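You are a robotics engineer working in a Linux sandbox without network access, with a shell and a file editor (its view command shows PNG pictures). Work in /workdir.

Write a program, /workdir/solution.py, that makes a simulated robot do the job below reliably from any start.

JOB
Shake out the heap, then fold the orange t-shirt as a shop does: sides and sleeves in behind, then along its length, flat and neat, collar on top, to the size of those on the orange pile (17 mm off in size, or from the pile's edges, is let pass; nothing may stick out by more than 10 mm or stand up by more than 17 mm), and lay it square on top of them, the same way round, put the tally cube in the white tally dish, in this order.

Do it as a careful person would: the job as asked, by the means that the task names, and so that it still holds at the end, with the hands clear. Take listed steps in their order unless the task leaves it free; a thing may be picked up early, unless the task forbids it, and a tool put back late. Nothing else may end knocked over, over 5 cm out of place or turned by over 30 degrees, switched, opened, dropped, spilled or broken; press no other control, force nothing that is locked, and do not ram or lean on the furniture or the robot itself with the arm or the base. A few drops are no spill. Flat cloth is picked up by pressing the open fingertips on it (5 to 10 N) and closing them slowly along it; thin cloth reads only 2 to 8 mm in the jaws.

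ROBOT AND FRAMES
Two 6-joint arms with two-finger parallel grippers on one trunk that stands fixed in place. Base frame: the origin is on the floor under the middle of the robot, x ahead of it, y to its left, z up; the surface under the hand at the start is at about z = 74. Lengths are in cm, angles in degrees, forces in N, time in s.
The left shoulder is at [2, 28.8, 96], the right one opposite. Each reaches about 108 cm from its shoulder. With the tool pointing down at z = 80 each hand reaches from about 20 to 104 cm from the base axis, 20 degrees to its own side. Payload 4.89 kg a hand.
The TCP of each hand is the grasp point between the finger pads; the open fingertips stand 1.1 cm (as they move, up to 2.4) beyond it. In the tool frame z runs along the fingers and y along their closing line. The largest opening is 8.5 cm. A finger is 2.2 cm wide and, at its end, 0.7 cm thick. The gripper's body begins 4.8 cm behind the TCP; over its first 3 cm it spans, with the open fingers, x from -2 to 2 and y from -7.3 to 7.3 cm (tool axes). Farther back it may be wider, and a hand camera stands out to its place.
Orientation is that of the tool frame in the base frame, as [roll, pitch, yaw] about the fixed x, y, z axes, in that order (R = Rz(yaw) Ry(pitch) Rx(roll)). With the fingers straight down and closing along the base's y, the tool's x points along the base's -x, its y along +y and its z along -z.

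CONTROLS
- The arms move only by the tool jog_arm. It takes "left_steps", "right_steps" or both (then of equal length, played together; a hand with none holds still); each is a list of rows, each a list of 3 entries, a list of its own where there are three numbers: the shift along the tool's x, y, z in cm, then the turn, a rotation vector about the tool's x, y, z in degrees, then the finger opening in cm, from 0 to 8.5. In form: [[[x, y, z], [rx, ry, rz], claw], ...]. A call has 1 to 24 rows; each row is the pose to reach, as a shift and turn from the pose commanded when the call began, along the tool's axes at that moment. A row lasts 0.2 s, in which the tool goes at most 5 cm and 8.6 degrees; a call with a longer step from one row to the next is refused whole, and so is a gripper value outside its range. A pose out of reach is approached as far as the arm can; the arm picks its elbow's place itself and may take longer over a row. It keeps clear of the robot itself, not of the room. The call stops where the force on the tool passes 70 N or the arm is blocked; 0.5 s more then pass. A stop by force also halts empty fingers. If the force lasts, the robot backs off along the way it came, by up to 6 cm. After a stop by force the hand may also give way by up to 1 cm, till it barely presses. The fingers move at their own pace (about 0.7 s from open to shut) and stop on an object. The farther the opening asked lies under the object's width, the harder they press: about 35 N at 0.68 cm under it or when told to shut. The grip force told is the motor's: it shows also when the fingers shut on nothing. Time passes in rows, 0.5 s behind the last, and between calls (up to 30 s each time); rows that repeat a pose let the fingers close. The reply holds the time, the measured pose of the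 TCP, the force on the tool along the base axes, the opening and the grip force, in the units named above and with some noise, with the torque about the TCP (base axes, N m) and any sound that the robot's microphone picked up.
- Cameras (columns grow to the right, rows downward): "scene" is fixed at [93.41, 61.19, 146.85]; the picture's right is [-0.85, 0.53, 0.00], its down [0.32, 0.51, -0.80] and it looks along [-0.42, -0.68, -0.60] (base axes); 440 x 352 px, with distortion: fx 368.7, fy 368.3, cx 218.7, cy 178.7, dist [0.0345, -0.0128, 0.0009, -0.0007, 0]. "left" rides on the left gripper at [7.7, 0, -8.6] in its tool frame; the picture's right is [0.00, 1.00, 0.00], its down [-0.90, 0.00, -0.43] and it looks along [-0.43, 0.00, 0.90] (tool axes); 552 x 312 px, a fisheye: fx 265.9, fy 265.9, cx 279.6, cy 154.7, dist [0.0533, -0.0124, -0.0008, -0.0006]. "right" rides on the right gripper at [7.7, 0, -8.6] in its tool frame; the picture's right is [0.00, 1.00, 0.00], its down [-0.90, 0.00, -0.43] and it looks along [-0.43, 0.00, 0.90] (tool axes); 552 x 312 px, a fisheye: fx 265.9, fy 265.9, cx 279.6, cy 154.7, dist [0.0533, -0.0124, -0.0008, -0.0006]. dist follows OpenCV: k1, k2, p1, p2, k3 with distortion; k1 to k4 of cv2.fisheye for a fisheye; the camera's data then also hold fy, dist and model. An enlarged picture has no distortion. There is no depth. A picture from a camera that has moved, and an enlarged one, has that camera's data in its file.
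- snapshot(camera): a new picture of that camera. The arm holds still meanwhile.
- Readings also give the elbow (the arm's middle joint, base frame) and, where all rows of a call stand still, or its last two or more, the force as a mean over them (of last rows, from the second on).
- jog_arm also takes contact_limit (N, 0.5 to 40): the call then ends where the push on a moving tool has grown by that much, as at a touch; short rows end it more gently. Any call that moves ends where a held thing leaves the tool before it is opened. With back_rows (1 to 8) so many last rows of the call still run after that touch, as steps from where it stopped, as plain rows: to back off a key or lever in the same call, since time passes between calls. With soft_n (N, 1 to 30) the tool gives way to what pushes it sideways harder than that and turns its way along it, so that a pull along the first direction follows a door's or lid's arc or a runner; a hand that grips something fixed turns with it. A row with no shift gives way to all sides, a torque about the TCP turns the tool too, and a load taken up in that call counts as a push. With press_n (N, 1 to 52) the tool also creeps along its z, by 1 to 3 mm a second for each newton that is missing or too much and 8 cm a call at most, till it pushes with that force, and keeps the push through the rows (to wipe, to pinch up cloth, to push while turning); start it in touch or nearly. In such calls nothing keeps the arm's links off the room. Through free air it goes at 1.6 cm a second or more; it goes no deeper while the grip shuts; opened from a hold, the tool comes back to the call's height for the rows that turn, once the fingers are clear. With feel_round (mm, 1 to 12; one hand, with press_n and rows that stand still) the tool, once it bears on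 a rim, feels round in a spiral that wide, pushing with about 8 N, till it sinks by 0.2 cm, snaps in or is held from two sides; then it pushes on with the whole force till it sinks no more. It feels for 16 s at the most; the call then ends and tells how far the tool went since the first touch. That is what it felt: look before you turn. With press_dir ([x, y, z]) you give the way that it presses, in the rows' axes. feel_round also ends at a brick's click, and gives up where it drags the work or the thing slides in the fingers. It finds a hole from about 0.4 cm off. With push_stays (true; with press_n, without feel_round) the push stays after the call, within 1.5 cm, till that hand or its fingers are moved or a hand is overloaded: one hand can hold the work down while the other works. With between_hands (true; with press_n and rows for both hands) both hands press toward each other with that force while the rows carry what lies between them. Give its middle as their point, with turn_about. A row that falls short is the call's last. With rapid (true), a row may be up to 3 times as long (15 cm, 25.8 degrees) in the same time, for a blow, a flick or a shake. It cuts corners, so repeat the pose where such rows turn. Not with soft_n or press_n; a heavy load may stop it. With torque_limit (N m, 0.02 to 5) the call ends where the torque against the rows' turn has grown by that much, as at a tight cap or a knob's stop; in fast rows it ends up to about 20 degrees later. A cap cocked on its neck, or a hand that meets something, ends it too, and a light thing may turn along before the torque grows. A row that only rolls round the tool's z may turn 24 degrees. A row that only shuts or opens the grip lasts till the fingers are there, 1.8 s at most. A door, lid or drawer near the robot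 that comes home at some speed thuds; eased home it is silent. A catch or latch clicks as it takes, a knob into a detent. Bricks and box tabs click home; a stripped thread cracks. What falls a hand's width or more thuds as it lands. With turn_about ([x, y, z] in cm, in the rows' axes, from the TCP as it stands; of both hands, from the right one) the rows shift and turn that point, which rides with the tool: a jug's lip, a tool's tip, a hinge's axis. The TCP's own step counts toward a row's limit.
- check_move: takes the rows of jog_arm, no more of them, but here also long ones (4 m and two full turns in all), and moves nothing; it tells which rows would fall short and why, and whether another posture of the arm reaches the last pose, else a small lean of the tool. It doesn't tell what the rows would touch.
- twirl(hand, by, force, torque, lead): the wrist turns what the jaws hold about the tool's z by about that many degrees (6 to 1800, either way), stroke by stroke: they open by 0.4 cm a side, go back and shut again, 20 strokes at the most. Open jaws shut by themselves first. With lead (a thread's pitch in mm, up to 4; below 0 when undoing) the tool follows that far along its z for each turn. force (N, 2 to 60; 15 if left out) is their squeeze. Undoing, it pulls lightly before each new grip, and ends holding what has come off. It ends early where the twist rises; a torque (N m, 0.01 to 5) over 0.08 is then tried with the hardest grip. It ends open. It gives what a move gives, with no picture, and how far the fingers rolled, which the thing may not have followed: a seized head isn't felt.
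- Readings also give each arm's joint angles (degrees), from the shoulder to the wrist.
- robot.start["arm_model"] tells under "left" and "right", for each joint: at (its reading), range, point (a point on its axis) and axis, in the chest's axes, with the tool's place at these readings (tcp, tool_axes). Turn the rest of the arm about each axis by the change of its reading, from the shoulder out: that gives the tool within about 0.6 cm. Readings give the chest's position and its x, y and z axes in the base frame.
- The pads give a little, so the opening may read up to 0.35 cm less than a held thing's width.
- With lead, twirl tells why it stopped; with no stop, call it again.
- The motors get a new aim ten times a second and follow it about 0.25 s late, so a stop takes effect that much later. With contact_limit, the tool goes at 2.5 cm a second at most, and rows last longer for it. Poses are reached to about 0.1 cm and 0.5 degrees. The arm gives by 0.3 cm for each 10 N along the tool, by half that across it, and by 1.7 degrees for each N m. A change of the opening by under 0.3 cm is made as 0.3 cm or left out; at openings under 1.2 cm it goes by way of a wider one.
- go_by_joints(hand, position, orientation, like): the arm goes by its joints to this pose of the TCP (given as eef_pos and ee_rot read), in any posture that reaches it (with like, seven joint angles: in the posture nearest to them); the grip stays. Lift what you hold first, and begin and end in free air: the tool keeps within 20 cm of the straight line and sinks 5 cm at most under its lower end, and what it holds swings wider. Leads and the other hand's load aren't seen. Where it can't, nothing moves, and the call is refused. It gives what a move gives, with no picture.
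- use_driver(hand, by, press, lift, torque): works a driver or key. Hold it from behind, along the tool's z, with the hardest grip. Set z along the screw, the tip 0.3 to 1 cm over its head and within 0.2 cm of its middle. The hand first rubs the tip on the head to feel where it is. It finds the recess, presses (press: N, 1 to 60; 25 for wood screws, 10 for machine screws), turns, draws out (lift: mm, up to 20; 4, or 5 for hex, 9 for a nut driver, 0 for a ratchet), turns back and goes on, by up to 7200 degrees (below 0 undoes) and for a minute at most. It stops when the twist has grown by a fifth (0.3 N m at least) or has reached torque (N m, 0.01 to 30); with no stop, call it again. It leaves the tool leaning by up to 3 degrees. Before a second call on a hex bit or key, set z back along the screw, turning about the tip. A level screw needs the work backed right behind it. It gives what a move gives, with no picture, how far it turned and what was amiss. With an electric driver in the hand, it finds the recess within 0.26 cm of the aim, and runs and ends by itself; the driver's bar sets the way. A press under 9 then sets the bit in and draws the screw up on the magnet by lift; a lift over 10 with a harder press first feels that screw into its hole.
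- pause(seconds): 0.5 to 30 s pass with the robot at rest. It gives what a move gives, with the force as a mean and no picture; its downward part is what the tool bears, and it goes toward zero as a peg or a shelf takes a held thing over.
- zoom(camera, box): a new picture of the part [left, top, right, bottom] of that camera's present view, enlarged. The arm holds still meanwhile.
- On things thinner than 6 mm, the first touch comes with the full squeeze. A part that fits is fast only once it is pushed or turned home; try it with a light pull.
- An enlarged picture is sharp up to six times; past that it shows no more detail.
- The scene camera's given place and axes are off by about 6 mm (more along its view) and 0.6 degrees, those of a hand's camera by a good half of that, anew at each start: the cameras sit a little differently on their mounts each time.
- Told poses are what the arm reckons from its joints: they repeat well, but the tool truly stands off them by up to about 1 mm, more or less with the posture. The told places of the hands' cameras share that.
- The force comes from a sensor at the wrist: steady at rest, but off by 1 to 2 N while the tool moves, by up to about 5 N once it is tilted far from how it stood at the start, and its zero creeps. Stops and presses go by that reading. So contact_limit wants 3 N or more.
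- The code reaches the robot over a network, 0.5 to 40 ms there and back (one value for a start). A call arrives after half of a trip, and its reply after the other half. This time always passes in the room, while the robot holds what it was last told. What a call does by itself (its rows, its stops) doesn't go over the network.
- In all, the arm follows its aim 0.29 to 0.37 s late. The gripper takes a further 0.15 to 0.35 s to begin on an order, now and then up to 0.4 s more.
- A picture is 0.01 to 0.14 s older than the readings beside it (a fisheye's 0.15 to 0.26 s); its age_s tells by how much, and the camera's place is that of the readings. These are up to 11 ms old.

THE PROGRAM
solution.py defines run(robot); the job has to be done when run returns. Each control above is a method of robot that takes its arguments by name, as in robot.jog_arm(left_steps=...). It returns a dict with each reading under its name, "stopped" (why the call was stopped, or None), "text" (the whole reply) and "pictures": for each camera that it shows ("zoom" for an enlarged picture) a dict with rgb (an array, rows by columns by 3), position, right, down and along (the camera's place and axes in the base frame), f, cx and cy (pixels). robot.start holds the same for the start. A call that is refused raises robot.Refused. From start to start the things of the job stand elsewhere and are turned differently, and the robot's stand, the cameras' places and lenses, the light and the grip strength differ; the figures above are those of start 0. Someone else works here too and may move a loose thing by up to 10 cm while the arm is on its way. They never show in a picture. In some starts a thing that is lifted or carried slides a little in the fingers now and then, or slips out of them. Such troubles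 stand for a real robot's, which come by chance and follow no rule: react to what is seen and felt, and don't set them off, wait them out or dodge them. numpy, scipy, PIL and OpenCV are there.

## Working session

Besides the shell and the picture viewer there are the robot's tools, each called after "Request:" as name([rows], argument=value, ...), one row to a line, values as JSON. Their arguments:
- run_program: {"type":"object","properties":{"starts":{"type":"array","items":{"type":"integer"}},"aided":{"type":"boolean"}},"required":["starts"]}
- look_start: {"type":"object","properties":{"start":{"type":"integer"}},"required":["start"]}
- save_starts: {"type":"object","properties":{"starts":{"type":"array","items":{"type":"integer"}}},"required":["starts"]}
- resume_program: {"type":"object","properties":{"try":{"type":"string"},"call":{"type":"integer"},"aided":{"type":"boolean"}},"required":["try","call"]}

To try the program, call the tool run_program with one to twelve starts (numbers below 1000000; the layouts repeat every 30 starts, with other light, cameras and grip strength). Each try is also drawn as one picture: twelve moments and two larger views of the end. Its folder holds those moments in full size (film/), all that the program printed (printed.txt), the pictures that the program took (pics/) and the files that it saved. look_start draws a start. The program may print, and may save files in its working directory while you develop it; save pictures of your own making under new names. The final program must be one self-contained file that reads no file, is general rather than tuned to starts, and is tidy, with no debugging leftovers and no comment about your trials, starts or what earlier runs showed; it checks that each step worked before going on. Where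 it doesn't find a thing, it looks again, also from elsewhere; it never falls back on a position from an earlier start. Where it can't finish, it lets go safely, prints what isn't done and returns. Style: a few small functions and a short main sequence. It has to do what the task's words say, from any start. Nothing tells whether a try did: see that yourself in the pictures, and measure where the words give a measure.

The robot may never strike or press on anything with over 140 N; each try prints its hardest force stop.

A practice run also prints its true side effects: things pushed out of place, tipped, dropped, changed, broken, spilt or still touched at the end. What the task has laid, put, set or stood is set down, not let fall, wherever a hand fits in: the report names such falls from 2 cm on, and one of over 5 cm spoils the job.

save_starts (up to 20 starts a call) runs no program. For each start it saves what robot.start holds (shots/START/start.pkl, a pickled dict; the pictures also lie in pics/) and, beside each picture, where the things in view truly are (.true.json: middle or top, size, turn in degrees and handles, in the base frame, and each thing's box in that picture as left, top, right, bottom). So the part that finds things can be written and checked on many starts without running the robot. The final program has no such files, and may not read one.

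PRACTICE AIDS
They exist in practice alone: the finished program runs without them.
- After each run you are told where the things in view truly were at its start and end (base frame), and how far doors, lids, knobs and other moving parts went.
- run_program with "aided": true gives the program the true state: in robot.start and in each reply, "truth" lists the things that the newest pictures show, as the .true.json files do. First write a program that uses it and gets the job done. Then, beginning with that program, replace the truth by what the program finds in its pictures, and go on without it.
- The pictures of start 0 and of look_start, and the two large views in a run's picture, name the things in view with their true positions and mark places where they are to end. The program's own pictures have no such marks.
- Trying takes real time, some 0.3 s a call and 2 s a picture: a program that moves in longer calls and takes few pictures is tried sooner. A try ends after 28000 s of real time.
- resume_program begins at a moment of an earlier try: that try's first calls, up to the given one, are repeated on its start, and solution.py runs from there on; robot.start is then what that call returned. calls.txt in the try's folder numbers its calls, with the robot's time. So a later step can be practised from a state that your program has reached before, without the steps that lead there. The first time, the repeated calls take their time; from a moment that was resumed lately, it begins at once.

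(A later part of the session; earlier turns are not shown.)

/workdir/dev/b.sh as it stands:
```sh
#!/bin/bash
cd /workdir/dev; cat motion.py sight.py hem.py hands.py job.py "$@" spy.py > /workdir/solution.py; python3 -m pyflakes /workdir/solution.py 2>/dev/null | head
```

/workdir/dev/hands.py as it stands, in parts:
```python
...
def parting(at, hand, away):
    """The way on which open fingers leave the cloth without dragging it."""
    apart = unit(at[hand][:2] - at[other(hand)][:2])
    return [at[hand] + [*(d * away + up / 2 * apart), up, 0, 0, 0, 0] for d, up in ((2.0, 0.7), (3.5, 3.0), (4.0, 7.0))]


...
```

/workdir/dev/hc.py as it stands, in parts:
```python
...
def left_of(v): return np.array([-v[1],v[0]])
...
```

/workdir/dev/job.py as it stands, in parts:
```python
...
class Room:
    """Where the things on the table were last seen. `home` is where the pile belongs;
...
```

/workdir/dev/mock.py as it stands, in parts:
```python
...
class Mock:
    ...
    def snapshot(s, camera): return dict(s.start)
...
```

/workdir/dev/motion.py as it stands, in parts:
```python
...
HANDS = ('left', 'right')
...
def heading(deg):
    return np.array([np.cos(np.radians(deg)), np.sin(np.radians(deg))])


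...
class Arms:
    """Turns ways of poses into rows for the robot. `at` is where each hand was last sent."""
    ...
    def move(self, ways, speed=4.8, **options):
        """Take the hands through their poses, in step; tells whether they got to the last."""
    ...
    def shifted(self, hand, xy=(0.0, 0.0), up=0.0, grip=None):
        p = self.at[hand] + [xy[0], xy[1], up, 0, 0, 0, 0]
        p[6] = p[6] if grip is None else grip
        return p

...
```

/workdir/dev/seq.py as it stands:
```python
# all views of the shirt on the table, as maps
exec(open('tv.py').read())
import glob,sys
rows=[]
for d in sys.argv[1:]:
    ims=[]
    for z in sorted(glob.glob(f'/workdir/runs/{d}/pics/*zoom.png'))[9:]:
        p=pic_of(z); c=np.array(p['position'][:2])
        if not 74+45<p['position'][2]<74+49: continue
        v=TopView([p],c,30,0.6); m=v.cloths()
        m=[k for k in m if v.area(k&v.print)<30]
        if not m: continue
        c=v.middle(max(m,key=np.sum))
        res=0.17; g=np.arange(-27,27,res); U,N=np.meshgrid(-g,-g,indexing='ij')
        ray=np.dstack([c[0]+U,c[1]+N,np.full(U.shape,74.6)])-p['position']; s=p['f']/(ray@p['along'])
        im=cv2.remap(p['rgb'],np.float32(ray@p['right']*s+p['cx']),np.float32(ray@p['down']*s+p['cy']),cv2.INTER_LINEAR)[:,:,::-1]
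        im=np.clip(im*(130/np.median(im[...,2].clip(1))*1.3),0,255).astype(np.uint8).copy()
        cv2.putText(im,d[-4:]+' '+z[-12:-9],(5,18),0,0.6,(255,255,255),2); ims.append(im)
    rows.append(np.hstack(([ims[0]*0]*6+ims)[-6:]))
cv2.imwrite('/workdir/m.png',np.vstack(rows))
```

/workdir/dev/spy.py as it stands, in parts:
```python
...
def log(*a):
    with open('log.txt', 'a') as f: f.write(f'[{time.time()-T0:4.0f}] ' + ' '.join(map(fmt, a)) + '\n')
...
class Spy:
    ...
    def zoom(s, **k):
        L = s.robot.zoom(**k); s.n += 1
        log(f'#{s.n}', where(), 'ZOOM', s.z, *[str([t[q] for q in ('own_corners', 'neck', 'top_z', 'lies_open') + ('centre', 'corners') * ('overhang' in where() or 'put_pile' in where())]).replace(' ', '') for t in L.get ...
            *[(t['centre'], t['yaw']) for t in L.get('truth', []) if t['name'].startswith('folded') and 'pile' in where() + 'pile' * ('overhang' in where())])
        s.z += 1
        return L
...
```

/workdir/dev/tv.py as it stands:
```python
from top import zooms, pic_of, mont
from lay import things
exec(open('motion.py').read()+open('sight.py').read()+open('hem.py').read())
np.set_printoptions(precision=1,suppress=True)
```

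Request:
run_program(starts=[2058,2059,2060,2061,2062,2063,2064,2065,2066,2067,2068,2069])

```text
start 2058: the program ran to its end; ended at 360 s after 168 calls; force stops 0; side effects: none; picture: runs/059_start2058/film.png
truly, at the start (base frame, cm): orange t-shirt middle [48.6, 14.8, 77.2], its own corners (two of the hem, then the upper outer ends) [[56.5, 14.8, 74.1], [49.2, 14.4, 74.1], [44.1, 24.9, 74.1], [53.7, 6.8, 74.1]], the middle of its top edge [40.3, 17.4, 74.5], 21% lying open; tally cube middle [37.3, 39.6, 75.2], turned 70.0 degrees; white tally dish top [63.3, -47.0, 74.3], turned 32.0 degrees; folded orange t-shirt middle [37.1, -36.2, 77.1], turned -81.0 degrees; folded orange t-shirt middle [38.2, -35.0, 75.0], turned -83.0 degrees; white tally dish middle [63.3, -47.0, 75.7], turned 32.0 degrees
truly, at the end (base frame, cm): orange t-shirt middle [35.8, -36.6, 79.5], its own corners (two of the hem, then the upper outer ends) [[43.4, -29.8, 78.5], [42.8, -38.8, 78.6], [38.5, -42.2, 79.8], [37.0, -33.2, 79.8]], the middle of its top edge [48.3, -36.1, 78.3], 29% lying open; tally cube middle [63.2, -47.0, 75.9], turned 68.0 degrees; white tally dish top [63.4, -47.0, 74.3], turned 32.0 degrees; white tally dish middle [63.4, -47.0, 75.7], turned 32.0 degrees; folded orange t-shirt middle [36.8, -36.3, 77.1], turned -83.0 degrees; folded orange t-shirt middle [37.8, -35.5, 75.0], turned -84.0 degrees

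start 2059: the program ran to its end; ended at 312 s after 146 calls; force stops 0; side effects: none; picture: runs/059_start2059/film.png
truly, at the start (base frame, cm): orange t-shirt middle [64.1, -17.5, 77.2], its own corners (two of the hem, then the upper outer ends) [[71.9, -19.0, 74.1], [64.6, -18.0, 74.1], [61.8, -6.7, 74.1], [67.5, -26.3, 74.1]], the middle of its top edge [56.5, -13.2, 74.5], 21% lying open; tally cube middle [51.0, 18.7, 75.2], turned 92.0 degrees; white tally dish top [72.5, -79.5, 74.3], turned -9.0 degrees; folded orange t-shirt middle [55.6, -57.1, 77.1], turned -83.0 degrees; folded orange t-shirt middle [56.8, -56.1, 75.0], turned -85.0 degrees
truly, at the end (base frame, cm): orange t-shirt middle [53.7, -57.5, 79.4], its own corners (two of the hem, then the upper outer ends) [[62.3, -52.4, 78.6], [63.9, -59.1, 78.9], [57.7, -63.2, 79.3], [52.5, -55.2, 78.9]], the middle of its top edge [65.2, -56.8, 78.3], 28% lying open; tally cube middle [72.6, -79.3, 75.9], turned 90.0 degrees; white tally dish top [72.5, -79.5, 74.3], turned -9.0 degrees; white tally dish middle [72.5, -79.5, 75.7], turned -9.0 degrees; folded orange t-shirt middle [55.1, -57.1, 77.1], turned -84.0 degrees; folded orange t-shirt middle [56.2, -56.4, 75.0], turned -86.0 degrees

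start 2060: the program ran to its end; ended at 364 s after 169 calls; force stops 0; side effects: none; picture: runs/059_start2060/film.png
truly, at the start (base frame, cm): orange t-shirt middle [83.5, 9.3, 77.2], its own corners (two of the hem, then the upper outer ends) [[91.3, 8.5, 74.1], [84.1, 8.8, 74.1], [80.2, 19.9, 74.1], [87.6, 0.8, 74.1]], the middle of its top edge [75.6, 12.9, 74.5], 20% lying open; tally cube middle [69.7, 37.2, 75.2], turned 76.0 degrees; white tally dish top [95.2, -49.9, 74.3], turned 12.0 degrees; folded orange t-shirt middle [71.1, -42.0, 77.1], turned -106.0 degrees; folded orange t-shirt middle [72.0, -42.0, 75.0], turned -109.0 degrees
truly, at the end (base frame, cm): orange t-shirt middle [69.6, -41.4, 79.4], its own corners (two of the hem, then the upper outer ends) [[78.8, -40.1, 78.6], [72.7, -48.6, 79.7], [71.9, -47.3, 79.8], [71.9, -37.7, 79.4]], the middle of its top edge [81.4, -45.9, 78.3], 30% lying open; tally cube middle [95.3, -50.1, 75.9], turned 76.0 degrees; white tally dish top [95.2, -49.9, 74.3], turned 12.0 degrees; white tally dish middle [95.2, -49.9, 75.7], turned 12.0 degrees; folded orange t-shirt middle [70.8, -42.0, 77.1], turned -108.0 degrees; folded orange t-shirt middle [71.5, -42.2, 75.0], turned -109.0 degrees

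start 2061: the program ran to its end; ended at 317 s after 151 calls; force stops 0; side effects: none; picture: runs/059_start2061/film.png
truly, at the start (base frame, cm): orange t-shirt middle [68.2, 13.5, 77.2], its own corners (two of the hem, then the upper outer ends) [[76.1, 13.3, 74.1], [68.9, 13.1, 74.1], [64.2, 23.8, 74.1], [73.0, 5.4, 74.1]], the middle of its top edge [60.1, 16.5, 74.5], 21% lying open; tally cube middle [68.8, 41.1, 75.2], turned 74.0 degrees; white tally dish top [91.3, -49.5, 74.3], turned 16.0 degrees; folded orange t-shirt middle [67.7, -34.8, 77.1], turned -84.0 degrees; folded orange t-shirt middle [68.9, -33.9, 75.0], turned -86.0 degrees
truly, at the end (base frame, cm): orange t-shirt middle [66.2, -34.8, 79.4], its own corners (two of the hem, then the upper outer ends) [[74.8, -30.4, 78.8], [73.8, -38.0, 79.6], [69.3, -39.2, 79.8], [66.7, -32.2, 79.3]], the middle of its top edge [78.1, -33.7, 78.3], 29% lying open; tally cube middle [91.5, -49.7, 75.9], turned 75.0 degrees; white tally dish top [91.3, -49.5, 74.3], turned 16.0 degrees; white tally dish middle [91.3, -49.5, 75.7], turned 16.0 degrees; folded orange t-shirt middle [67.7, -34.8, 77.1], turned -84.0 degrees; folded orange t-shirt middle [68.9, -33.9, 75.0], turned -86.0 degrees

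start 2062: the program ran to its end; ended at 380 s after 172 calls; force stops 0; side effects: none; picture: runs/059_start2062/film.png
truly, at the start (base frame, cm): orange t-shirt middle [63.5, -3.5, 77.2], its own corners (two of the hem, then the upper outer ends) [[70.9, -6.2, 74.1], [63.9, -4.1, 74.1], [62.7, 7.5, 74.1], [65.6, -12.7, 74.1]], the middle of its top edge [56.6, 1.8, 74.5], 20% lying open; tally cube middle [57.6, 20.7, 75.2], turned 88.0 degrees; white tally dish top [83.1, -69.8, 74.3], turned -11.0 degrees; folded orange t-shirt middle [58.9, -58.8, 77.1], turned -66.0 degrees; folded orange t-shirt middle [59.7, -58.2, 75.0], turned -68.0 degrees
truly, at the end (base frame, cm): orange t-shirt middle [57.5, -60.0, 79.4], its own corners (two of the hem, then the upper outer ends) [[63.6, -52.4, 78.7], [66.9, -60.9, 78.6], [60.8, -64.9, 79.2], [58.0, -55.6, 79.1]], the middle of its top edge [67.9, -54.2, 78.3], 28% lying open; tally cube middle [83.2, -70.0, 75.9], turned 90.0 degrees; white tally dish top [83.1, -69.8, 74.3], turned -11.0 degrees; white tally dish middle [83.1, -69.8, 75.7], turned -11.0 degrees; folded orange t-shirt middle [58.9, -59.2, 77.1], turned -65.0 degrees; folded orange t-shirt middle [59.5, -59.1, 75.0], turned -67.0 degrees

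start 2063: the program ran to its end; ended at 307 s after 142 calls; force stops 0; side effects: none; picture: runs/059_start2063/film.png
truly, at the start (base frame, cm): orange t-shirt middle [72.6, 12.3, 77.2], its own corners (two of the hem, then the upper outer ends) [[80.2, 14.8, 74.1], [73.4, 12.1, 74.1], [65.4, 20.6, 74.1], [79.9, 6.3, 74.1]], the middle of its top edge [64.0, 12.4, 74.5], 20% lying open; tally cube middle [59.0, 38.4, 75.2], turned 82.0 degrees; white tally dish top [85.9, -48.4, 74.3], turned 8.0 degrees; folded orange t-shirt middle [60.7, -35.2, 77.1], turned -96.0 degrees; folded orange t-shirt middle [61.6, -35.5, 75.0], turned -99.0 degrees; white tally dish middle [85.9, -48.4, 75.7], turned 8.0 degrees
truly, at the end (base frame, cm): orange t-shirt middle [59.4, -35.0, 79.5], its own corners (two of the hem, then the upper outer ends) [[68.5, -31.8, 78.9], [65.5, -41.0, 79.8], [63.9, -41.4, 80.1], [61.2, -31.5, 79.4]], the middle of its top edge [71.3, -36.3, 78.5], 28% lying open; tally cube middle [85.7, -48.4, 75.9], turned 90.0 degrees; white tally dish top [85.9, -48.4, 74.3], turned 8.0 degrees; white tally dish middle [85.9, -48.4, 75.7], turned 8.0 degrees; folded orange t-shirt middle [60.7, -35.2, 77.1], turned -96.0 degrees; folded orange t-shirt middle [61.6, -35.5, 75.0], turned -99.0 degrees

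start 2064: the program ran to its end; ended at 327 s after 148 calls; force stops 0; side effects: none; picture: runs/059_start2064/film.png
truly, at the start (base frame, cm): orange t-shirt middle [67.8, -17.1, 77.2], its own corners (two of the hem, then the upper outer ends) [[75.5, -18.9, 74.1], [68.3, -17.6, 74.1], [65.8, -6.2, 74.1], [70.8, -26.0, 74.1]], the middle of its top edge [60.4, -12.5, 74.5], 21% lying open; tally cube middle [60.6, 20.1, 75.2], turned 65.0 degrees; white tally dish top [81.2, -77.7, 74.3], turned -20.0 degrees; folded orange t-shirt middle [67.0, -54.2, 77.1], turned -102.0 degrees; folded orange t-shirt middle [67.9, -54.3, 75.0], turned -105.0 degrees
truly, at the end (base frame, cm): orange t-shirt middle [65.4, -53.6, 79.4], its own corners (two of the hem, then the upper outer ends) [[75.5, -52.0, 79.0], [73.8, -58.9, 78.8], [66.8, -58.3, 79.2], [65.8, -49.4, 79.8]], the middle of its top edge [76.6, -57.5, 78.3], 27% lying open; tally cube middle [81.3, -77.4, 75.9], turned 64.0 degrees; white tally dish top [81.2, -77.7, 74.3], turned -20.0 degrees; white tally dish middle [81.2, -77.7, 75.7], turned -20.0 degrees; folded orange t-shirt middle [67.1, -54.3, 77.1], turned -104.0 degrees; folded orange t-shirt middle [67.7, -54.7, 75.0], turned -105.0 degrees

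start 2065: the program ran to its end; ended at 313 s after 145 calls; force stops 0; side effects: none; picture: runs/059_start2065/film.png
truly, at the start (base frame, cm): orange t-shirt middle [67.5, 32.9, 77.2], its own corners (two of the hem, then the upper outer ends) [[75.4, 33.0, 74.1], [68.1, 32.5, 74.1], [62.9, 42.9, 74.1], [72.7, 25.0, 74.1]], the middle of its top edge [59.2, 35.4, 74.5], 20% lying open; tally cube middle [56.8, 59.9, 75.2], turned 67.0 degrees; white tally dish top [81.2, -23.4, 74.3], turned -6.0 degrees; folded orange t-shirt middle [52.8, -13.6, 77.1], turned -88.0 degrees; folded orange t-shirt middle [53.8, -13.1, 75.0], turned -91.0 degrees
truly, at the end (base frame, cm): orange t-shirt middle [51.7, -13.3, 79.5], its own corners (two of the hem, then the upper outer ends) [[59.8, -9.3, 78.7], [59.0, -16.0, 78.9], [57.6, -18.4, 79.6], [52.3, -10.1, 79.4]], the middle of its top edge [63.9, -13.4, 78.3], 28% lying open; tally cube middle [81.2, -23.3, 75.9], turned 63.0 degrees; white tally dish top [81.2, -23.4, 74.3], turned -6.0 degrees; white tally dish middle [81.2, -23.4, 75.7], turned -6.0 degrees; folded orange t-shirt middle [52.8, -13.6, 77.1], turned -88.0 degrees; folded orange t-shirt middle [53.8, -13.1, 75.0], turned -91.0 degrees

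start 2066: the program ran to its end; ended at 361 s after 195 calls; force stops 0; side effects: none; picture: runs/059_start2066/film.png
truly, at the start (base frame, cm): orange t-shirt middle [40.2, -28.3, 77.2], its own corners (two of the hem, then the upper outer ends) [[47.3, -24.7, 74.1], [41.0, -28.3, 74.1], [31.8, -21.1, 74.1], [48.3, -33.2, 74.1]], the middle of its top edge [31.6, -29.5, 74.5], 20% lying open; tally cube middle [33.9, 0.2, 75.2], turned 61.0 degrees; white tally dish top [63.7, -93.3, 74.3], turned -14.0 degrees; folded orange t-shirt middle [34.5, -77.4, 77.1], turned -86.0 degrees; folded orange t-shirt middle [35.7, -76.7, 75.0], turned -88.0 degrees
truly, at the end (base frame, cm): orange t-shirt middle [33.2, -78.0, 79.4], its own corners (two of the hem, then the upper outer ends) [[42.1, -73.2, 78.6], [41.6, -83.7, 78.8], [35.9, -84.0, 79.3], [34.5, -74.2, 79.3]], the middle of its top edge [45.1, -76.8, 78.3], 29% lying open; tally cube middle [63.4, -93.5, 75.9], turned 60.0 degrees; white tally dish top [63.7, -93.3, 74.3], turned -14.0 degrees; white tally dish middle [63.7, -93.3, 75.7], turned -14.0 degrees

start 2067: the program ran to its end; ended at 354 s after 165 calls; force stops 0; side effects: none; picture: runs/059_start2067/film.png
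truly, at the start (base frame, cm): orange t-shirt middle [69.2, 5.6, 77.2], its own corners (two of the hem, then the upper outer ends) [[76.8, 7.8, 74.1], [69.9, 5.4, 74.1], [62.3, 14.2, 74.1], [76.2, -0.7, 74.1]], the middle of its top edge [60.6, 6.0, 74.5], 21% lying open; tally cube middle [65.9, 35.4, 75.2], turned 93.0 degrees; white tally dish top [86.8, -62.2, 74.3], turned -20.0 degrees; folded orange t-shirt middle [75.3, -39.7, 77.1], turned -83.0 degrees; folded orange t-shirt middle [76.5, -38.8, 75.0], turned -86.0 degrees
truly, at the end (base frame, cm): orange t-shirt middle [73.7, -39.9, 79.4], its own corners (two of the hem, then the upper outer ends) [[82.5, -34.6, 78.8], [81.1, -44.6, 79.0], [78.2, -44.6, 80.4], [74.8, -36.5, 79.3]], the middle of its top edge [85.6, -39.7, 78.3], 29% lying open; tally cube middle [86.7, -62.4, 75.9], turned 90.0 degrees; white tally dish top [86.8, -62.2, 74.3], turned -20.0 degrees; white tally dish middle [86.8, -62.2, 75.7], turned -20.0 degrees; folded orange t-shirt middle [74.8, -39.7, 77.1], turned -85.0 degrees; folded orange t-shirt middle [76.0, -39.2, 75.0], turned -87.0 degrees

start 2068: the program ran to its end; ended at 307 s after 142 calls; force stops 0; side effects: none; picture: runs/059_start2068/film.png
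truly, at the start (base frame, cm): orange t-shirt middle [51.9, 22.2, 77.2], its own corners (two of the hem, then the upper outer ends) [[59.7, 23.6, 74.1], [52.6, 21.9, 74.1], [45.8, 31.5, 74.1], [58.3, 15.2, 74.1]], the middle of its top edge [43.3, 23.5, 74.5], 21% lying open; tally cube middle [42.1, 50.3, 75.2], turned 66.0 degrees; white tally dish top [66.4, -47.6, 74.3], turned -3.0 degrees; folded orange t-shirt middle [44.8, -26.0, 77.1], turned -90.0 degrees; folded orange t-shirt middle [45.8, -25.7, 75.0], turned -93.0 degrees
truly, at the end (base frame, cm): orange t-shirt middle [43.5, -25.8, 79.4], its own corners (two of the hem, then the upper outer ends) [[51.9, -21.3, 78.7], [50.3, -28.2, 78.6], [47.7, -31.2, 79.9], [45.5, -22.7, 79.0]], the middle of its top edge [55.8, -26.3, 78.3], 29% lying open; tally cube middle [66.2, -47.8, 75.9], turned 64.0 degrees; white tally dish top [66.4, -47.6, 74.3], turned -3.0 degrees; white tally dish middle [66.4, -47.6, 75.7], turned -3.0 degrees; folded orange t-shirt middle [44.8, -26.0, 77.1], turned -90.0 degrees; folded orange t-shirt middle [45.8, -25.7, 75.0], turned -93.0 degrees

start 2069: the program ran to its end; ended at 348 s after 157 calls; force stops 0; side effects: none; picture: runs/059_start2069/film.png
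truly, at the start (base frame, cm): orange t-shirt middle [58.8, 20.2, 77.2], its own corners (two of the hem, then the upper outer ends) [[66.2, 17.3, 74.1], [59.3, 19.6, 74.1], [58.5, 31.2, 74.1], [60.6, 10.9, 74.1]], the middle of its top edge [52.2, 25.7, 74.5], 20% lying open; tally cube middle [48.8, 52.4, 75.2], turned 76.0 degrees; white tally dish top [66.9, -44.2, 74.3], turned 18.0 degrees; folded orange t-shirt middle [51.1, -19.3, 77.1], turned -69.0 degrees; folded orange t-shirt middle [52.0, -18.4, 75.0], turned -72.0 degrees; white tally dish middle [66.9, -44.2, 75.7], turned 18.0 degrees
truly, at the end (base frame, cm): orange t-shirt middle [48.9, -20.0, 79.4], its own corners (two of the hem, then the upper outer ends) [[51.2, -11.0, 78.4], [54.7, -25.0, 78.9], [56.5, -23.8, 78.3], [51.2, -17.4, 79.6]], the middle of its top edge [60.9, -15.6, 78.3], 30% lying open; tally cube middle [66.6, -44.3, 75.9], turned 76.0 degrees; white tally dish top [66.9, -44.2, 74.3], turned 18.0 degrees; white tally dish middle [66.9, -44.2, 75.7], turned 18.0 degrees; folded orange t-shirt middle [51.1, -19.4, 77.1], turned -70.0 degrees; folded orange t-shirt middle [52.0, -18.4, 75.0], turned -72.0 degrees
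```

```bash
cd /workdir/dev; tail -n 5 ../runs/059_*/printed.txt | grep -v '^$' | grep -v '==>' ; python3 st.py 059; python3 un.py 059
```

```text
059_start2058 pile 21.5x17.5 strip 44.4x18.0 packet 22.1x18.6 out 0.4 turned 22.0x18.3 out 0.2 top 23.6x18.4 out 0.4  
059_start2059 pile 21.4x17.4 strip 44.3x18.1 packet 21.8x18.2 out 0.2 turned 21.3x18.0 out 0.2 top 22.8x18.3 out 0.3  
059_start2060 pile 21.2x17.3 strip 43.8x18.5 packet 22.4x18.9 out 0.5 turned 22.4x18.5 out 0.8 top 23.9x18.3 out 0.4  
059_start2061 pile 21.1x17.1 strip 43.7x17.9 packet 22.3x18.1 out 0.6 turned 22.0x17.8 out 0.3 top 23.3x18.0 out 0.5  
059_start2062 pile 21.0x17.1 strip 43.4x17.7 packet 21.4x17.8 out 0.2 turned 21.3x17.4 out 0.2 top 23.1x17.7 out 0.5  
059_start2063 pile 21.1x17.2 strip 43.9x17.9 packet 22.1x18.0 out 0.3 turned 21.9x17.7 out 0.5 top 23.1x17.7 out 0.6  
059_start2064 pile 21.5x17.5 strip 44.7x18.2 packet 21.3x17.9 out 0.4 turned 21.5x17.8 out 0.2 top 23.1x17.9 out 0.4  
059_start2065 pile 21.4x17.4 strip 44.3x18.2 packet 22.0x18.2 out 0.6 turned 21.8x17.9 out 0.3 top 23.4x18.2 out 0.3  
059_start2066 pile 21.4x17.5 strip 44.2x17.9 packet 22.2x18.1 out 0.2 turned 22.0x18.3 out 0.3 top 23.5x18.6 out 0.7  
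059_start2067 pile 21.1x17.3 strip 43.7x18.5 packet 21.6x18.6 out 0.4 turned 21.5x18.2 out 0.3 top 23.2x18.5 out 0.5  
059_start2068 pile 21.2x17.4 strip 43.4x17.9 packet 22.2x17.9 out 0.4 turned 22.1x17.5 out 0.2 top 23.4x18.1 out 0.4  
059_start2069 pile 21.4x17.3 strip 43.1x18.0 packet 23.2x18.1 out 0.7 turned 22.3x17.9 out 0.4 top 24.3x18.6 out 0.6  
/059_start2058 size 23.6 x 18.4  off 0.3 -0.1  turn -2.4  u -11.7..12.5 n -9.8..9.3  out 0.3 tucks 0
/059_start2059 size 22.9 x 18.3  off -0.2 -0.2  turn -2.1  u -11.5..11.3 n -9.8..9.1  out 0.3 tucks 0
/059_start2060 size 23.9 x 18.4  off -0.0 0.2  turn 0.1  u -12.0..12.0 n -9.3..9.8  out 0.4 tucks 0
/059_start2061 size 23.3 x 18.1  off -0.0 0.2  turn -2.0  u -12.0..11.6 n -9.5..9.4  out 0.5 tucks 0
/059_start2062 size 23.0 x 17.7  off -0.1 -0.1  turn -0.2  u -11.7..11.6 n -9.3..9.4  out 0.6 tucks 0
/059_start2063 size 23.1 x 17.8  off 0.1 0.1  turn 0.4  u -11.5..11.9 n -9.2..9.5  out 0.5 tucks 0
/059_start2064 size 23.1 x 17.9  off -0.5 0.3  turn -2.0  u -12.3..11.1 n -9.1..9.4  out 0.4 tucks 0
/059_start2065 size 23.4 x 18.2  off 0.1 0.3  turn 0.5  u -11.7..11.9 n -9.1..9.7  out 0.3 tucks 0
/059_start2066 size 23.6 x 18.5  off -0.4 -0.1  turn 0.0  u -12.3..11.5 n -10.0..9.4  out 0.6 tucks 0
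/059_start2067 size 23.2 x 18.5  off -0.1 -0.2  turn 0.5  u -11.8..11.6 n -9.9..9.6  out 0.5 tucks 0
/059_start2068 size 23.4 x 18.1  off -0.2 0.4  turn 1.2  u -11.8..11.6 n -8.8..9.9  out 0.4 tucks 0
/059_start2069 size 24.4 x 18.7  off -0.8 0.3  turn 1.0  u -13.1..11.8 n -9.2..10.1  out 0.3 tucks 1
```

View /workdir/m.png

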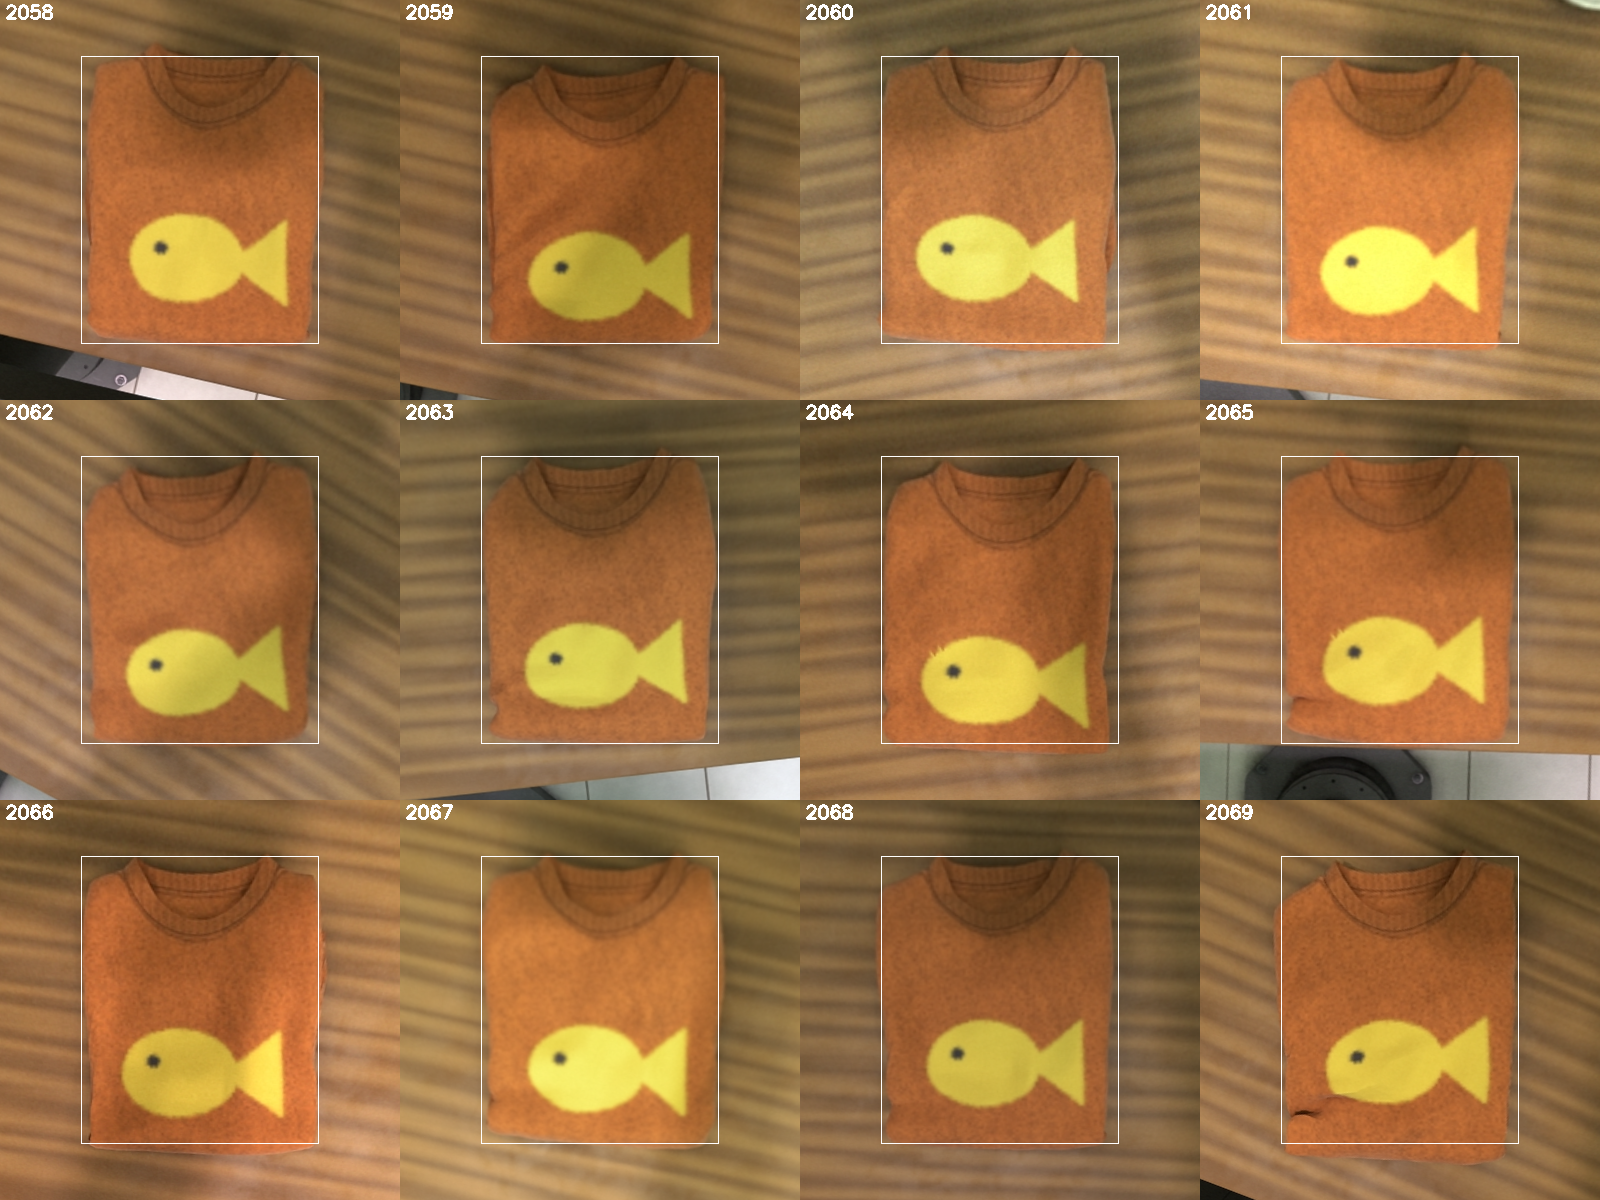

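```bash
cd /workdir/dev; python3 seq.py 059_start2069 059_start2066 059_start2060 059_start2065; sed -n '60,200p' ../runs/059_start2066/calls.txt | awk '{printf "%s:%s:%s ", $1,$2,substr($4,1,1)}'; echo; sed -n '45,200p' ../runs/059_start2069/calls.txt | awk '{printf "%s:%s:%s ", $1,$2,substr($4,1,1)}'
```

```text
60:127.1:j 61:128.4:j 62:129.8:j 63:131.1:j 64:132.3:j 65:136.5:j 66:136.6:z 67:140.1:j 68:141.1:j 69:142.9:j 70:147.5:j 71:148.9:j 72:150.1:j 73:155.3:j 74:155.3:z 75:159.1:j 76:159.1:c 77:159.2:c 78:159.3:c 79:159.3:c 80:159.3:c 81:159.4:c 82:159.4:c 83:159.5:c 84:159.5:c 85:159.6:c 86:159.6:c 87:159.7:c 88:159.8:c 89:159.8:c 90:159.9:c 91:160.0:c 92:165.4:j 93:168.6:j 94:169.6:j 95:170.3:j 96:171.1:j 97:171.9:j 98:172.7:j 99:173.5:j 100:174.3:j 101:179.7:j 102:180.5:j 103:181.3:j 104:187.0:j 105:187.0:z 106:190.7:j 107:190.8:c 108:190.9:c 109:191.0:c 110:191.0:c 111:191.1:c 112:191.1:c 113:191.2:c 114:191.2:c 115:191.3:c 116:191.3:c 117:191.3:c 118:191.4:c 119:191.5:c 120:191.5:c 121:191.6:c 122:191.7:c 123:191.7:c 124:196.7:j 125:199.9:j 126:201.3:j 127:204.1:j 128:204.2:z 129:208.3:j 130:213.7:j 131:217.5:j 132:218.9:j 133:222.7:j 134:222.7:z 135:226.4:j 136:226.4:c 137:232.0:j 138:232.8:j 139:232.8:z 140:236.4:j 141:237.4:j 142:239.8:j 143:240.8:j 144:242.8:j 145:245.4:j 146:248.6:j 147:249.9:j 148:251.2:j 149:256.2:j 150:258.0:j 151:260.2:j 152:262.6:j 153:264.8:j 154:267.1:j 155:269.3:j 156:271.5:j 157:273.7:j 158:274.7:j 159:277.3:j 160:277.3:z 161:281.6:j 162:287.0:j 163:290.8:j 164:292.2:j 165:296.2:j 166:296.2:z 167:301.7:j 168:302.9:j 169:305.5:j 170:306.9:j 171:312.3:j 172:313.3:j 173:313.3:z 174:316.4:j 175:318.4:j 176:319.8:j 177:322.6:j 178:322.6:z 179:325.7:j 180:325.7:z 181:331.1:j 182:331.1:z 183:336.1:j 184:338.3:j 185:340.1:j 186:345.6:j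 187:348.6:j 188:351.0:j 189:352.4:j 190:353.6:j 191:357.7:j 192:357.7:z 193:359.6:j 194:359.6:z 195:360.7:j 
45:103.4:z 46:107.1:j 47:108.2:j 48:110.9:j 49:113.6:j 50:115.2:j 51:116.5:j 52:118.0:j 53:119.4:j 54:123.7:j 55:123.7:z 56:126.8:j 57:127.9:j 58:129.8:j 59:132.5:j 60:134.1:j 61:135.4:j 62:137.0:j 63:138.3:j 64:143.6:j 65:143.7:z 66:147.2:j 67:148.3:j 68:150.2:j 69:154.3:j 70:155.9:j 71:157.2:j 72:162.4:j 73:162.4:z 74:166.3:j 75:166.3:c 76:170.3:j 77:171.4:j 78:172.3:j 79:173.2:j 80:174.1:j 81:175.0:j 82:175.9:j 83:176.9:j 84:177.8:j 85:183.3:j 86:184.2:j 87:185.3:j 88:190.8:j 89:192.3:j 90:192.4:z 91:196.2:j 92:196.2:c 93:201.2:j 94:201.2:z 95:204.6:j 96:205.8:j 97:208.5:j 98:209.7:j 99:211.8:j 100:214.8:j 101:218.1:j 102:219.7:j 103:221.0:j 104:225.9:j 105:227.9:j 106:230.2:j 107:232.7:j 108:235.0:j 109:237.5:j 110:239.8:j 111:242.2:j 112:244.5:j 113:245.6:j 114:248.1:j 115:248.2:z 116:252.6:j 117:257.9:j 118:261.6:j 119:263.5:j 120:265.9:j 121:268.4:j 122:270.7:j 123:273.2:j 124:275.5:j 125:277.8:j 126:280.1:j 127:281.3:j 128:284.2:j 129:284.2:z 130:287.3:j 131:287.3:z 132:292.6:j 133:292.6:z 134:294.6:j 135:297.0:j 136:299.3:j 137:303.2:j 138:306.0:j 139:307.6:j 140:308.9:j 141:312.8:j 142:312.9:z 143:317.3:j 144:317.3:z 145:322.3:j 146:324.7:j 147:326.8:j 148:332.4:j 149:333.7:j 150:336.1:j 151:337.7:j 152:339.0:j 153:344.4:j 154:344.4:z 155:346.4:j 156:346.4:z 157:347.6:j 
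```

View /workdir/m.png

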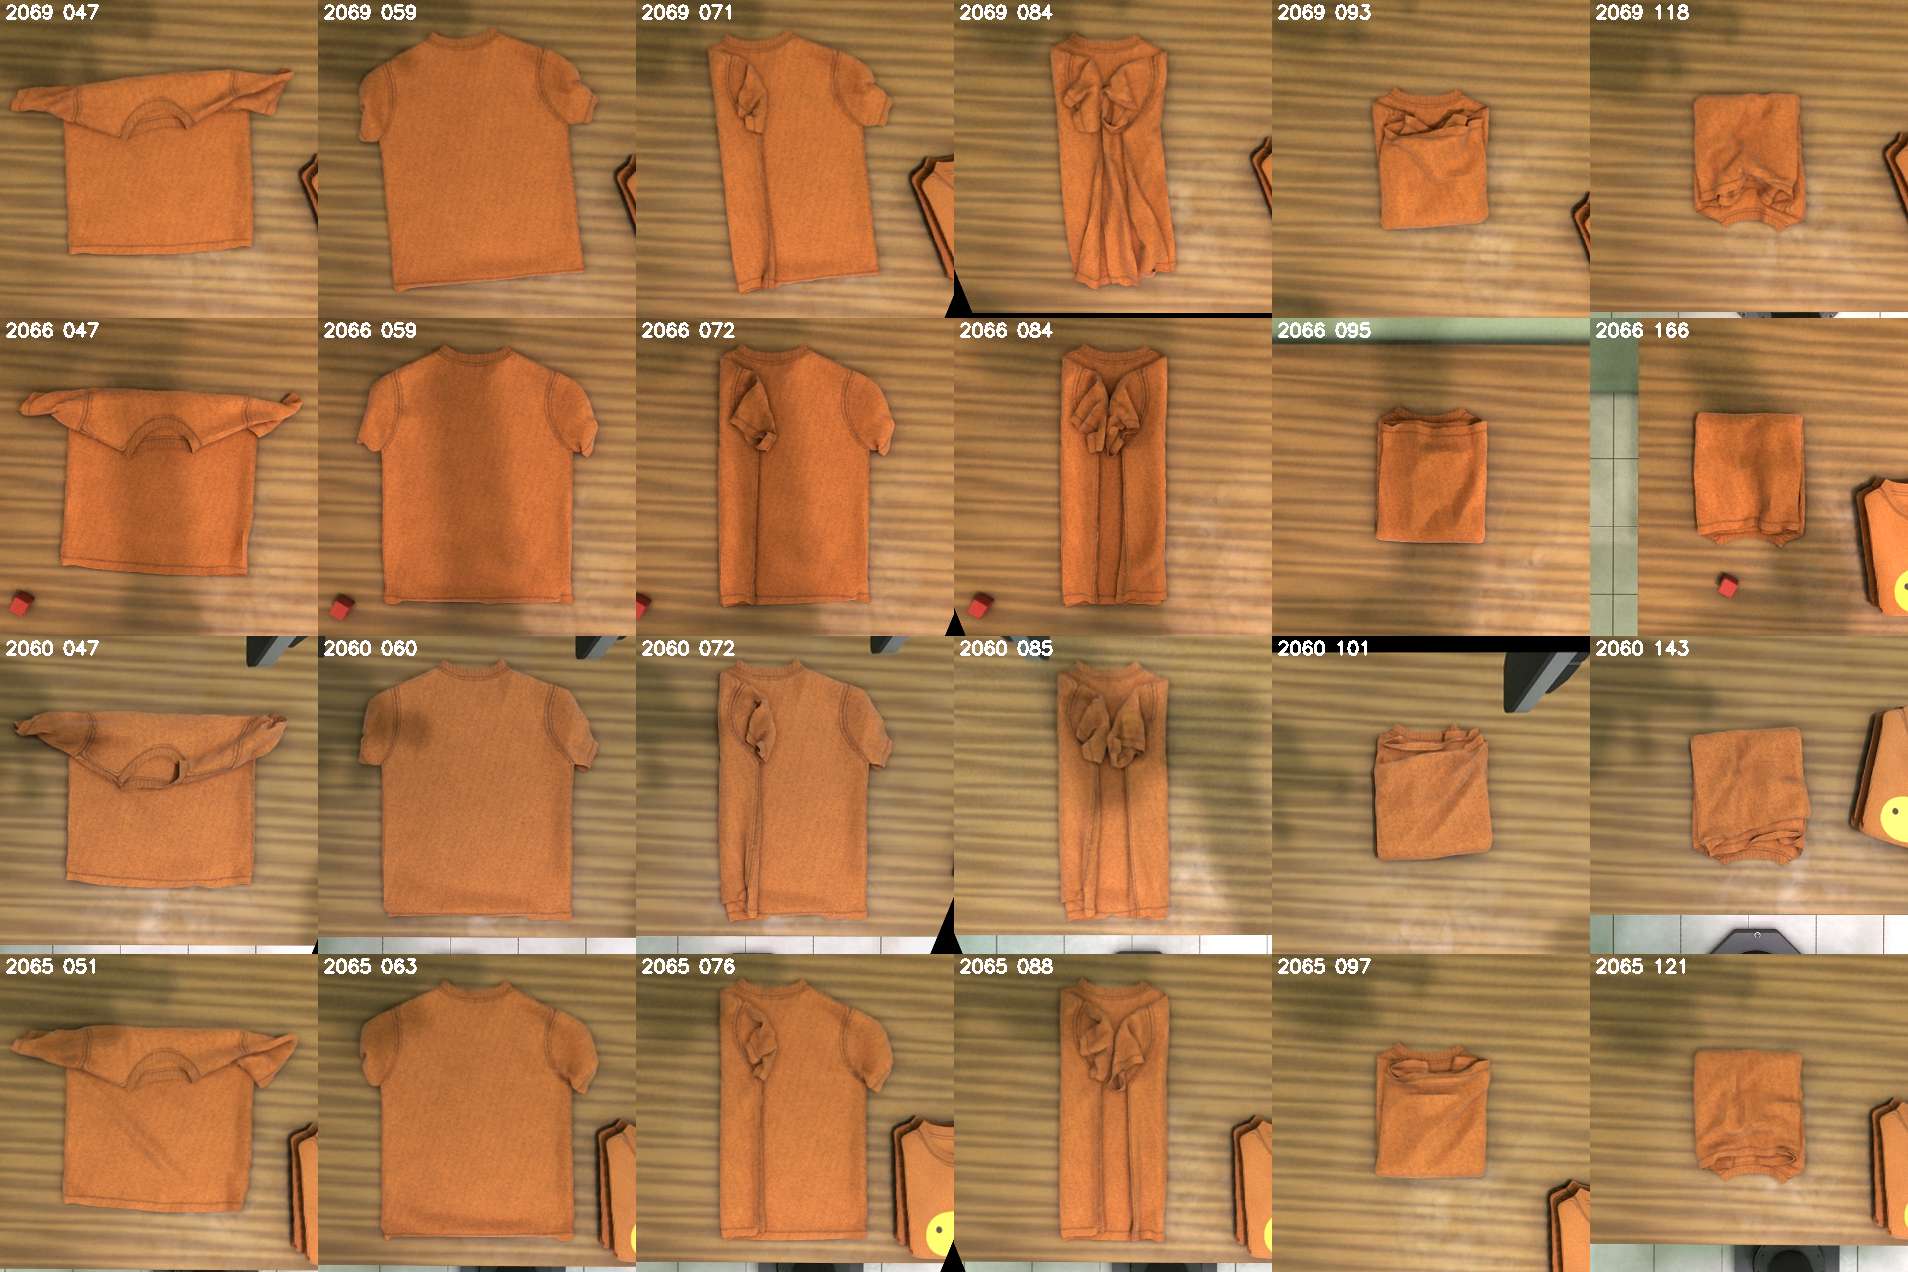

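View /workdir/runs/059_start2066/film.png

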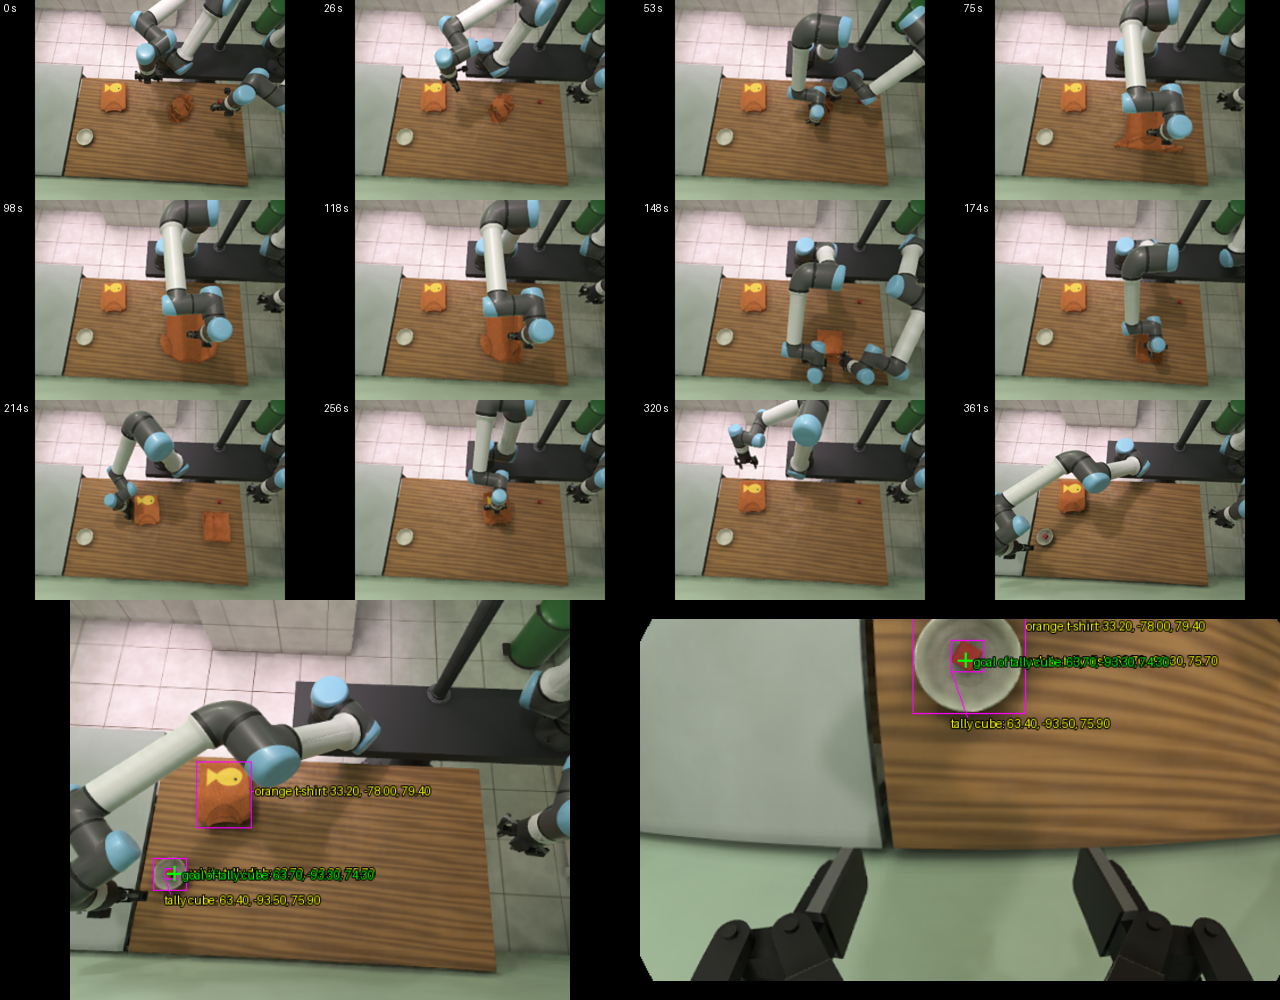

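View /workdir/runs/059_start2069/film.png

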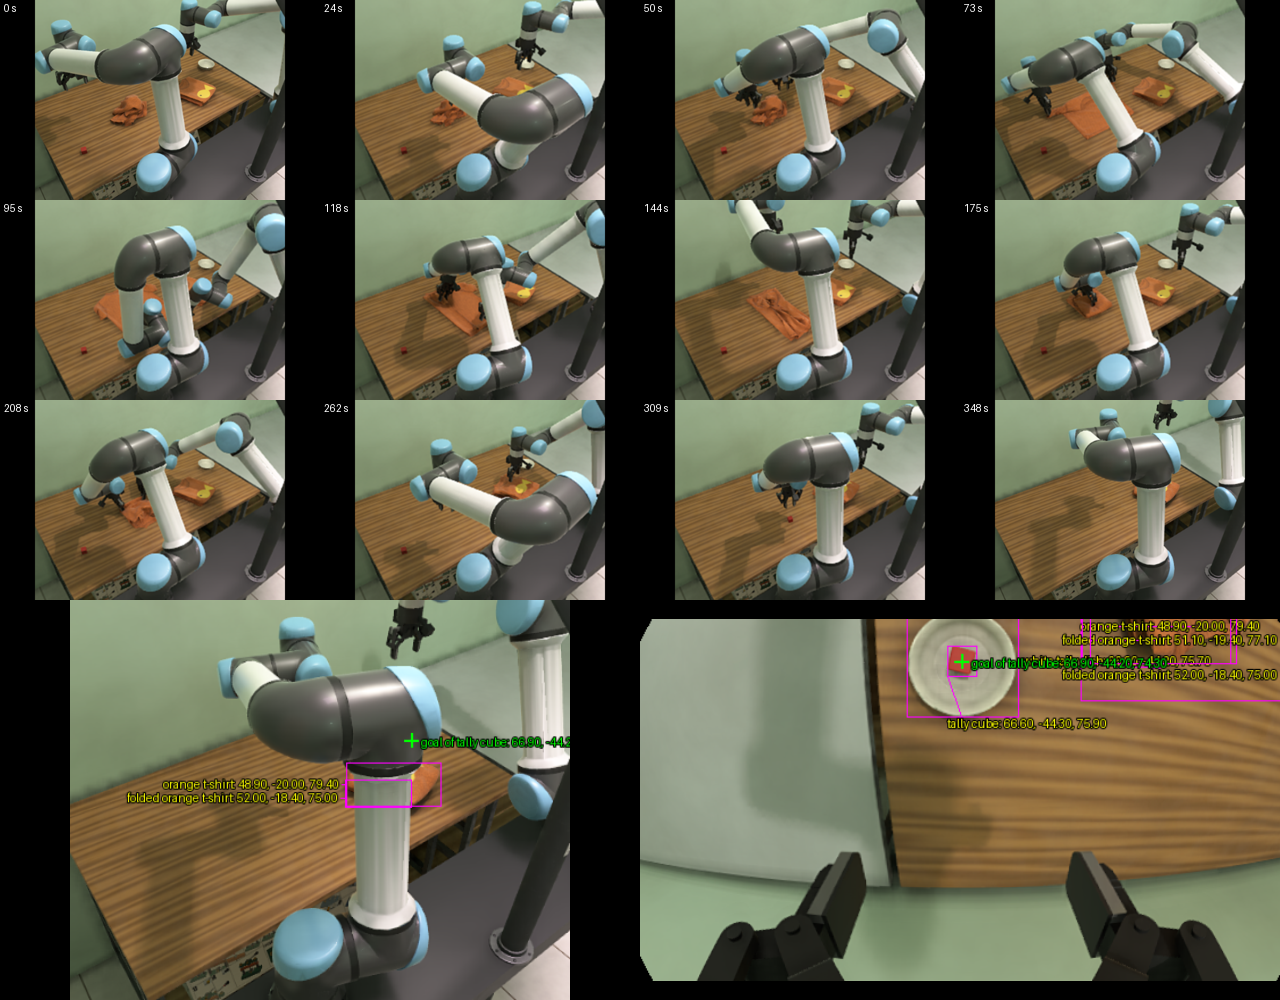

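```bash
cd /workdir/dev; cat > e16.py <<'E'

def run(robot):
    arms = Arms(robot); room = Room(arms)
    for h in HANDS: arms.at[h][6] = 0
    up = heading(arms.at['left'][3]); out = -left_of(up); log(arms.at['left'], arms.at['right'])
    near = lambda h: robot.zoom(camera=h, box=[100, 50, 460, 312])
    near('left'); near('right')
    arms.move({'left': arms.shifted('left', up=0.8, grip=3.0)}); near('left')
    arms.move({'left': parting(arms.at, 'left', -out)}); near('left')
    arms.move({'right': arms.shifted('right', up=0.2, grip=3.0)}); near('right')
    arms.move({'right': parting(arms.at, 'right', -0.35 * out)}); near('right'); near('left')
    robot.snapshot(camera='scene')
E
./b.sh e16.py
```

```text
(no output)
```

Request:
resume_program(try="059_start2069", call=59)

```text
start 2069: the program ran to its end; ended at 139 s after 12 calls; force stops 0; side effects: none; picture: runs/060_start2069/film.png
truly, at the start (base frame, cm): orange t-shirt middle [58.8, 20.2, 77.2], its own corners (two of the hem, then the upper outer ends) [[66.2, 17.3, 74.1], [59.3, 19.6, 74.1], [58.5, 31.2, 74.1], [60.6, 10.9, 74.1]], the middle of its top edge [52.2, 25.7, 74.5], 20% lying open; tally cube middle [48.8, 52.4, 75.2], turned 76.0 degrees; white tally dish top [66.9, -44.2, 74.3], turned 18.0 degrees; folded orange t-shirt middle [51.1, -19.3, 77.1], turned -69.0 degrees; folded orange t-shirt middle [52.0, -18.4, 75.0], turned -72.0 degrees; white tally dish middle [66.9, -44.2, 75.7], turned 18.0 degrees
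truly, at the end (base frame, cm): orange t-shirt middle [60.8, 16.2, 74.8], its own corners (two of the hem, then the upper outer ends) [[39.4, 11.5, 76.9], [38.8, 16.6, 76.7], [70.1, 23.2, 76.4], [67.9, 13.5, 76.3]], the middle of its top edge [80.4, 18.8, 74.2], 52% lying open; tally cube middle [48.8, 52.4, 75.2], turned 76.0 degrees; white tally dish top [66.9, -44.2, 74.3], turned 18.0 degrees; folded orange t-shirt middle [52.0, -18.4, 75.0], turned -72.0 degrees; folded orange t-shirt middle [51.1, -19.3, 77.1], turned -69.0 degrees
```

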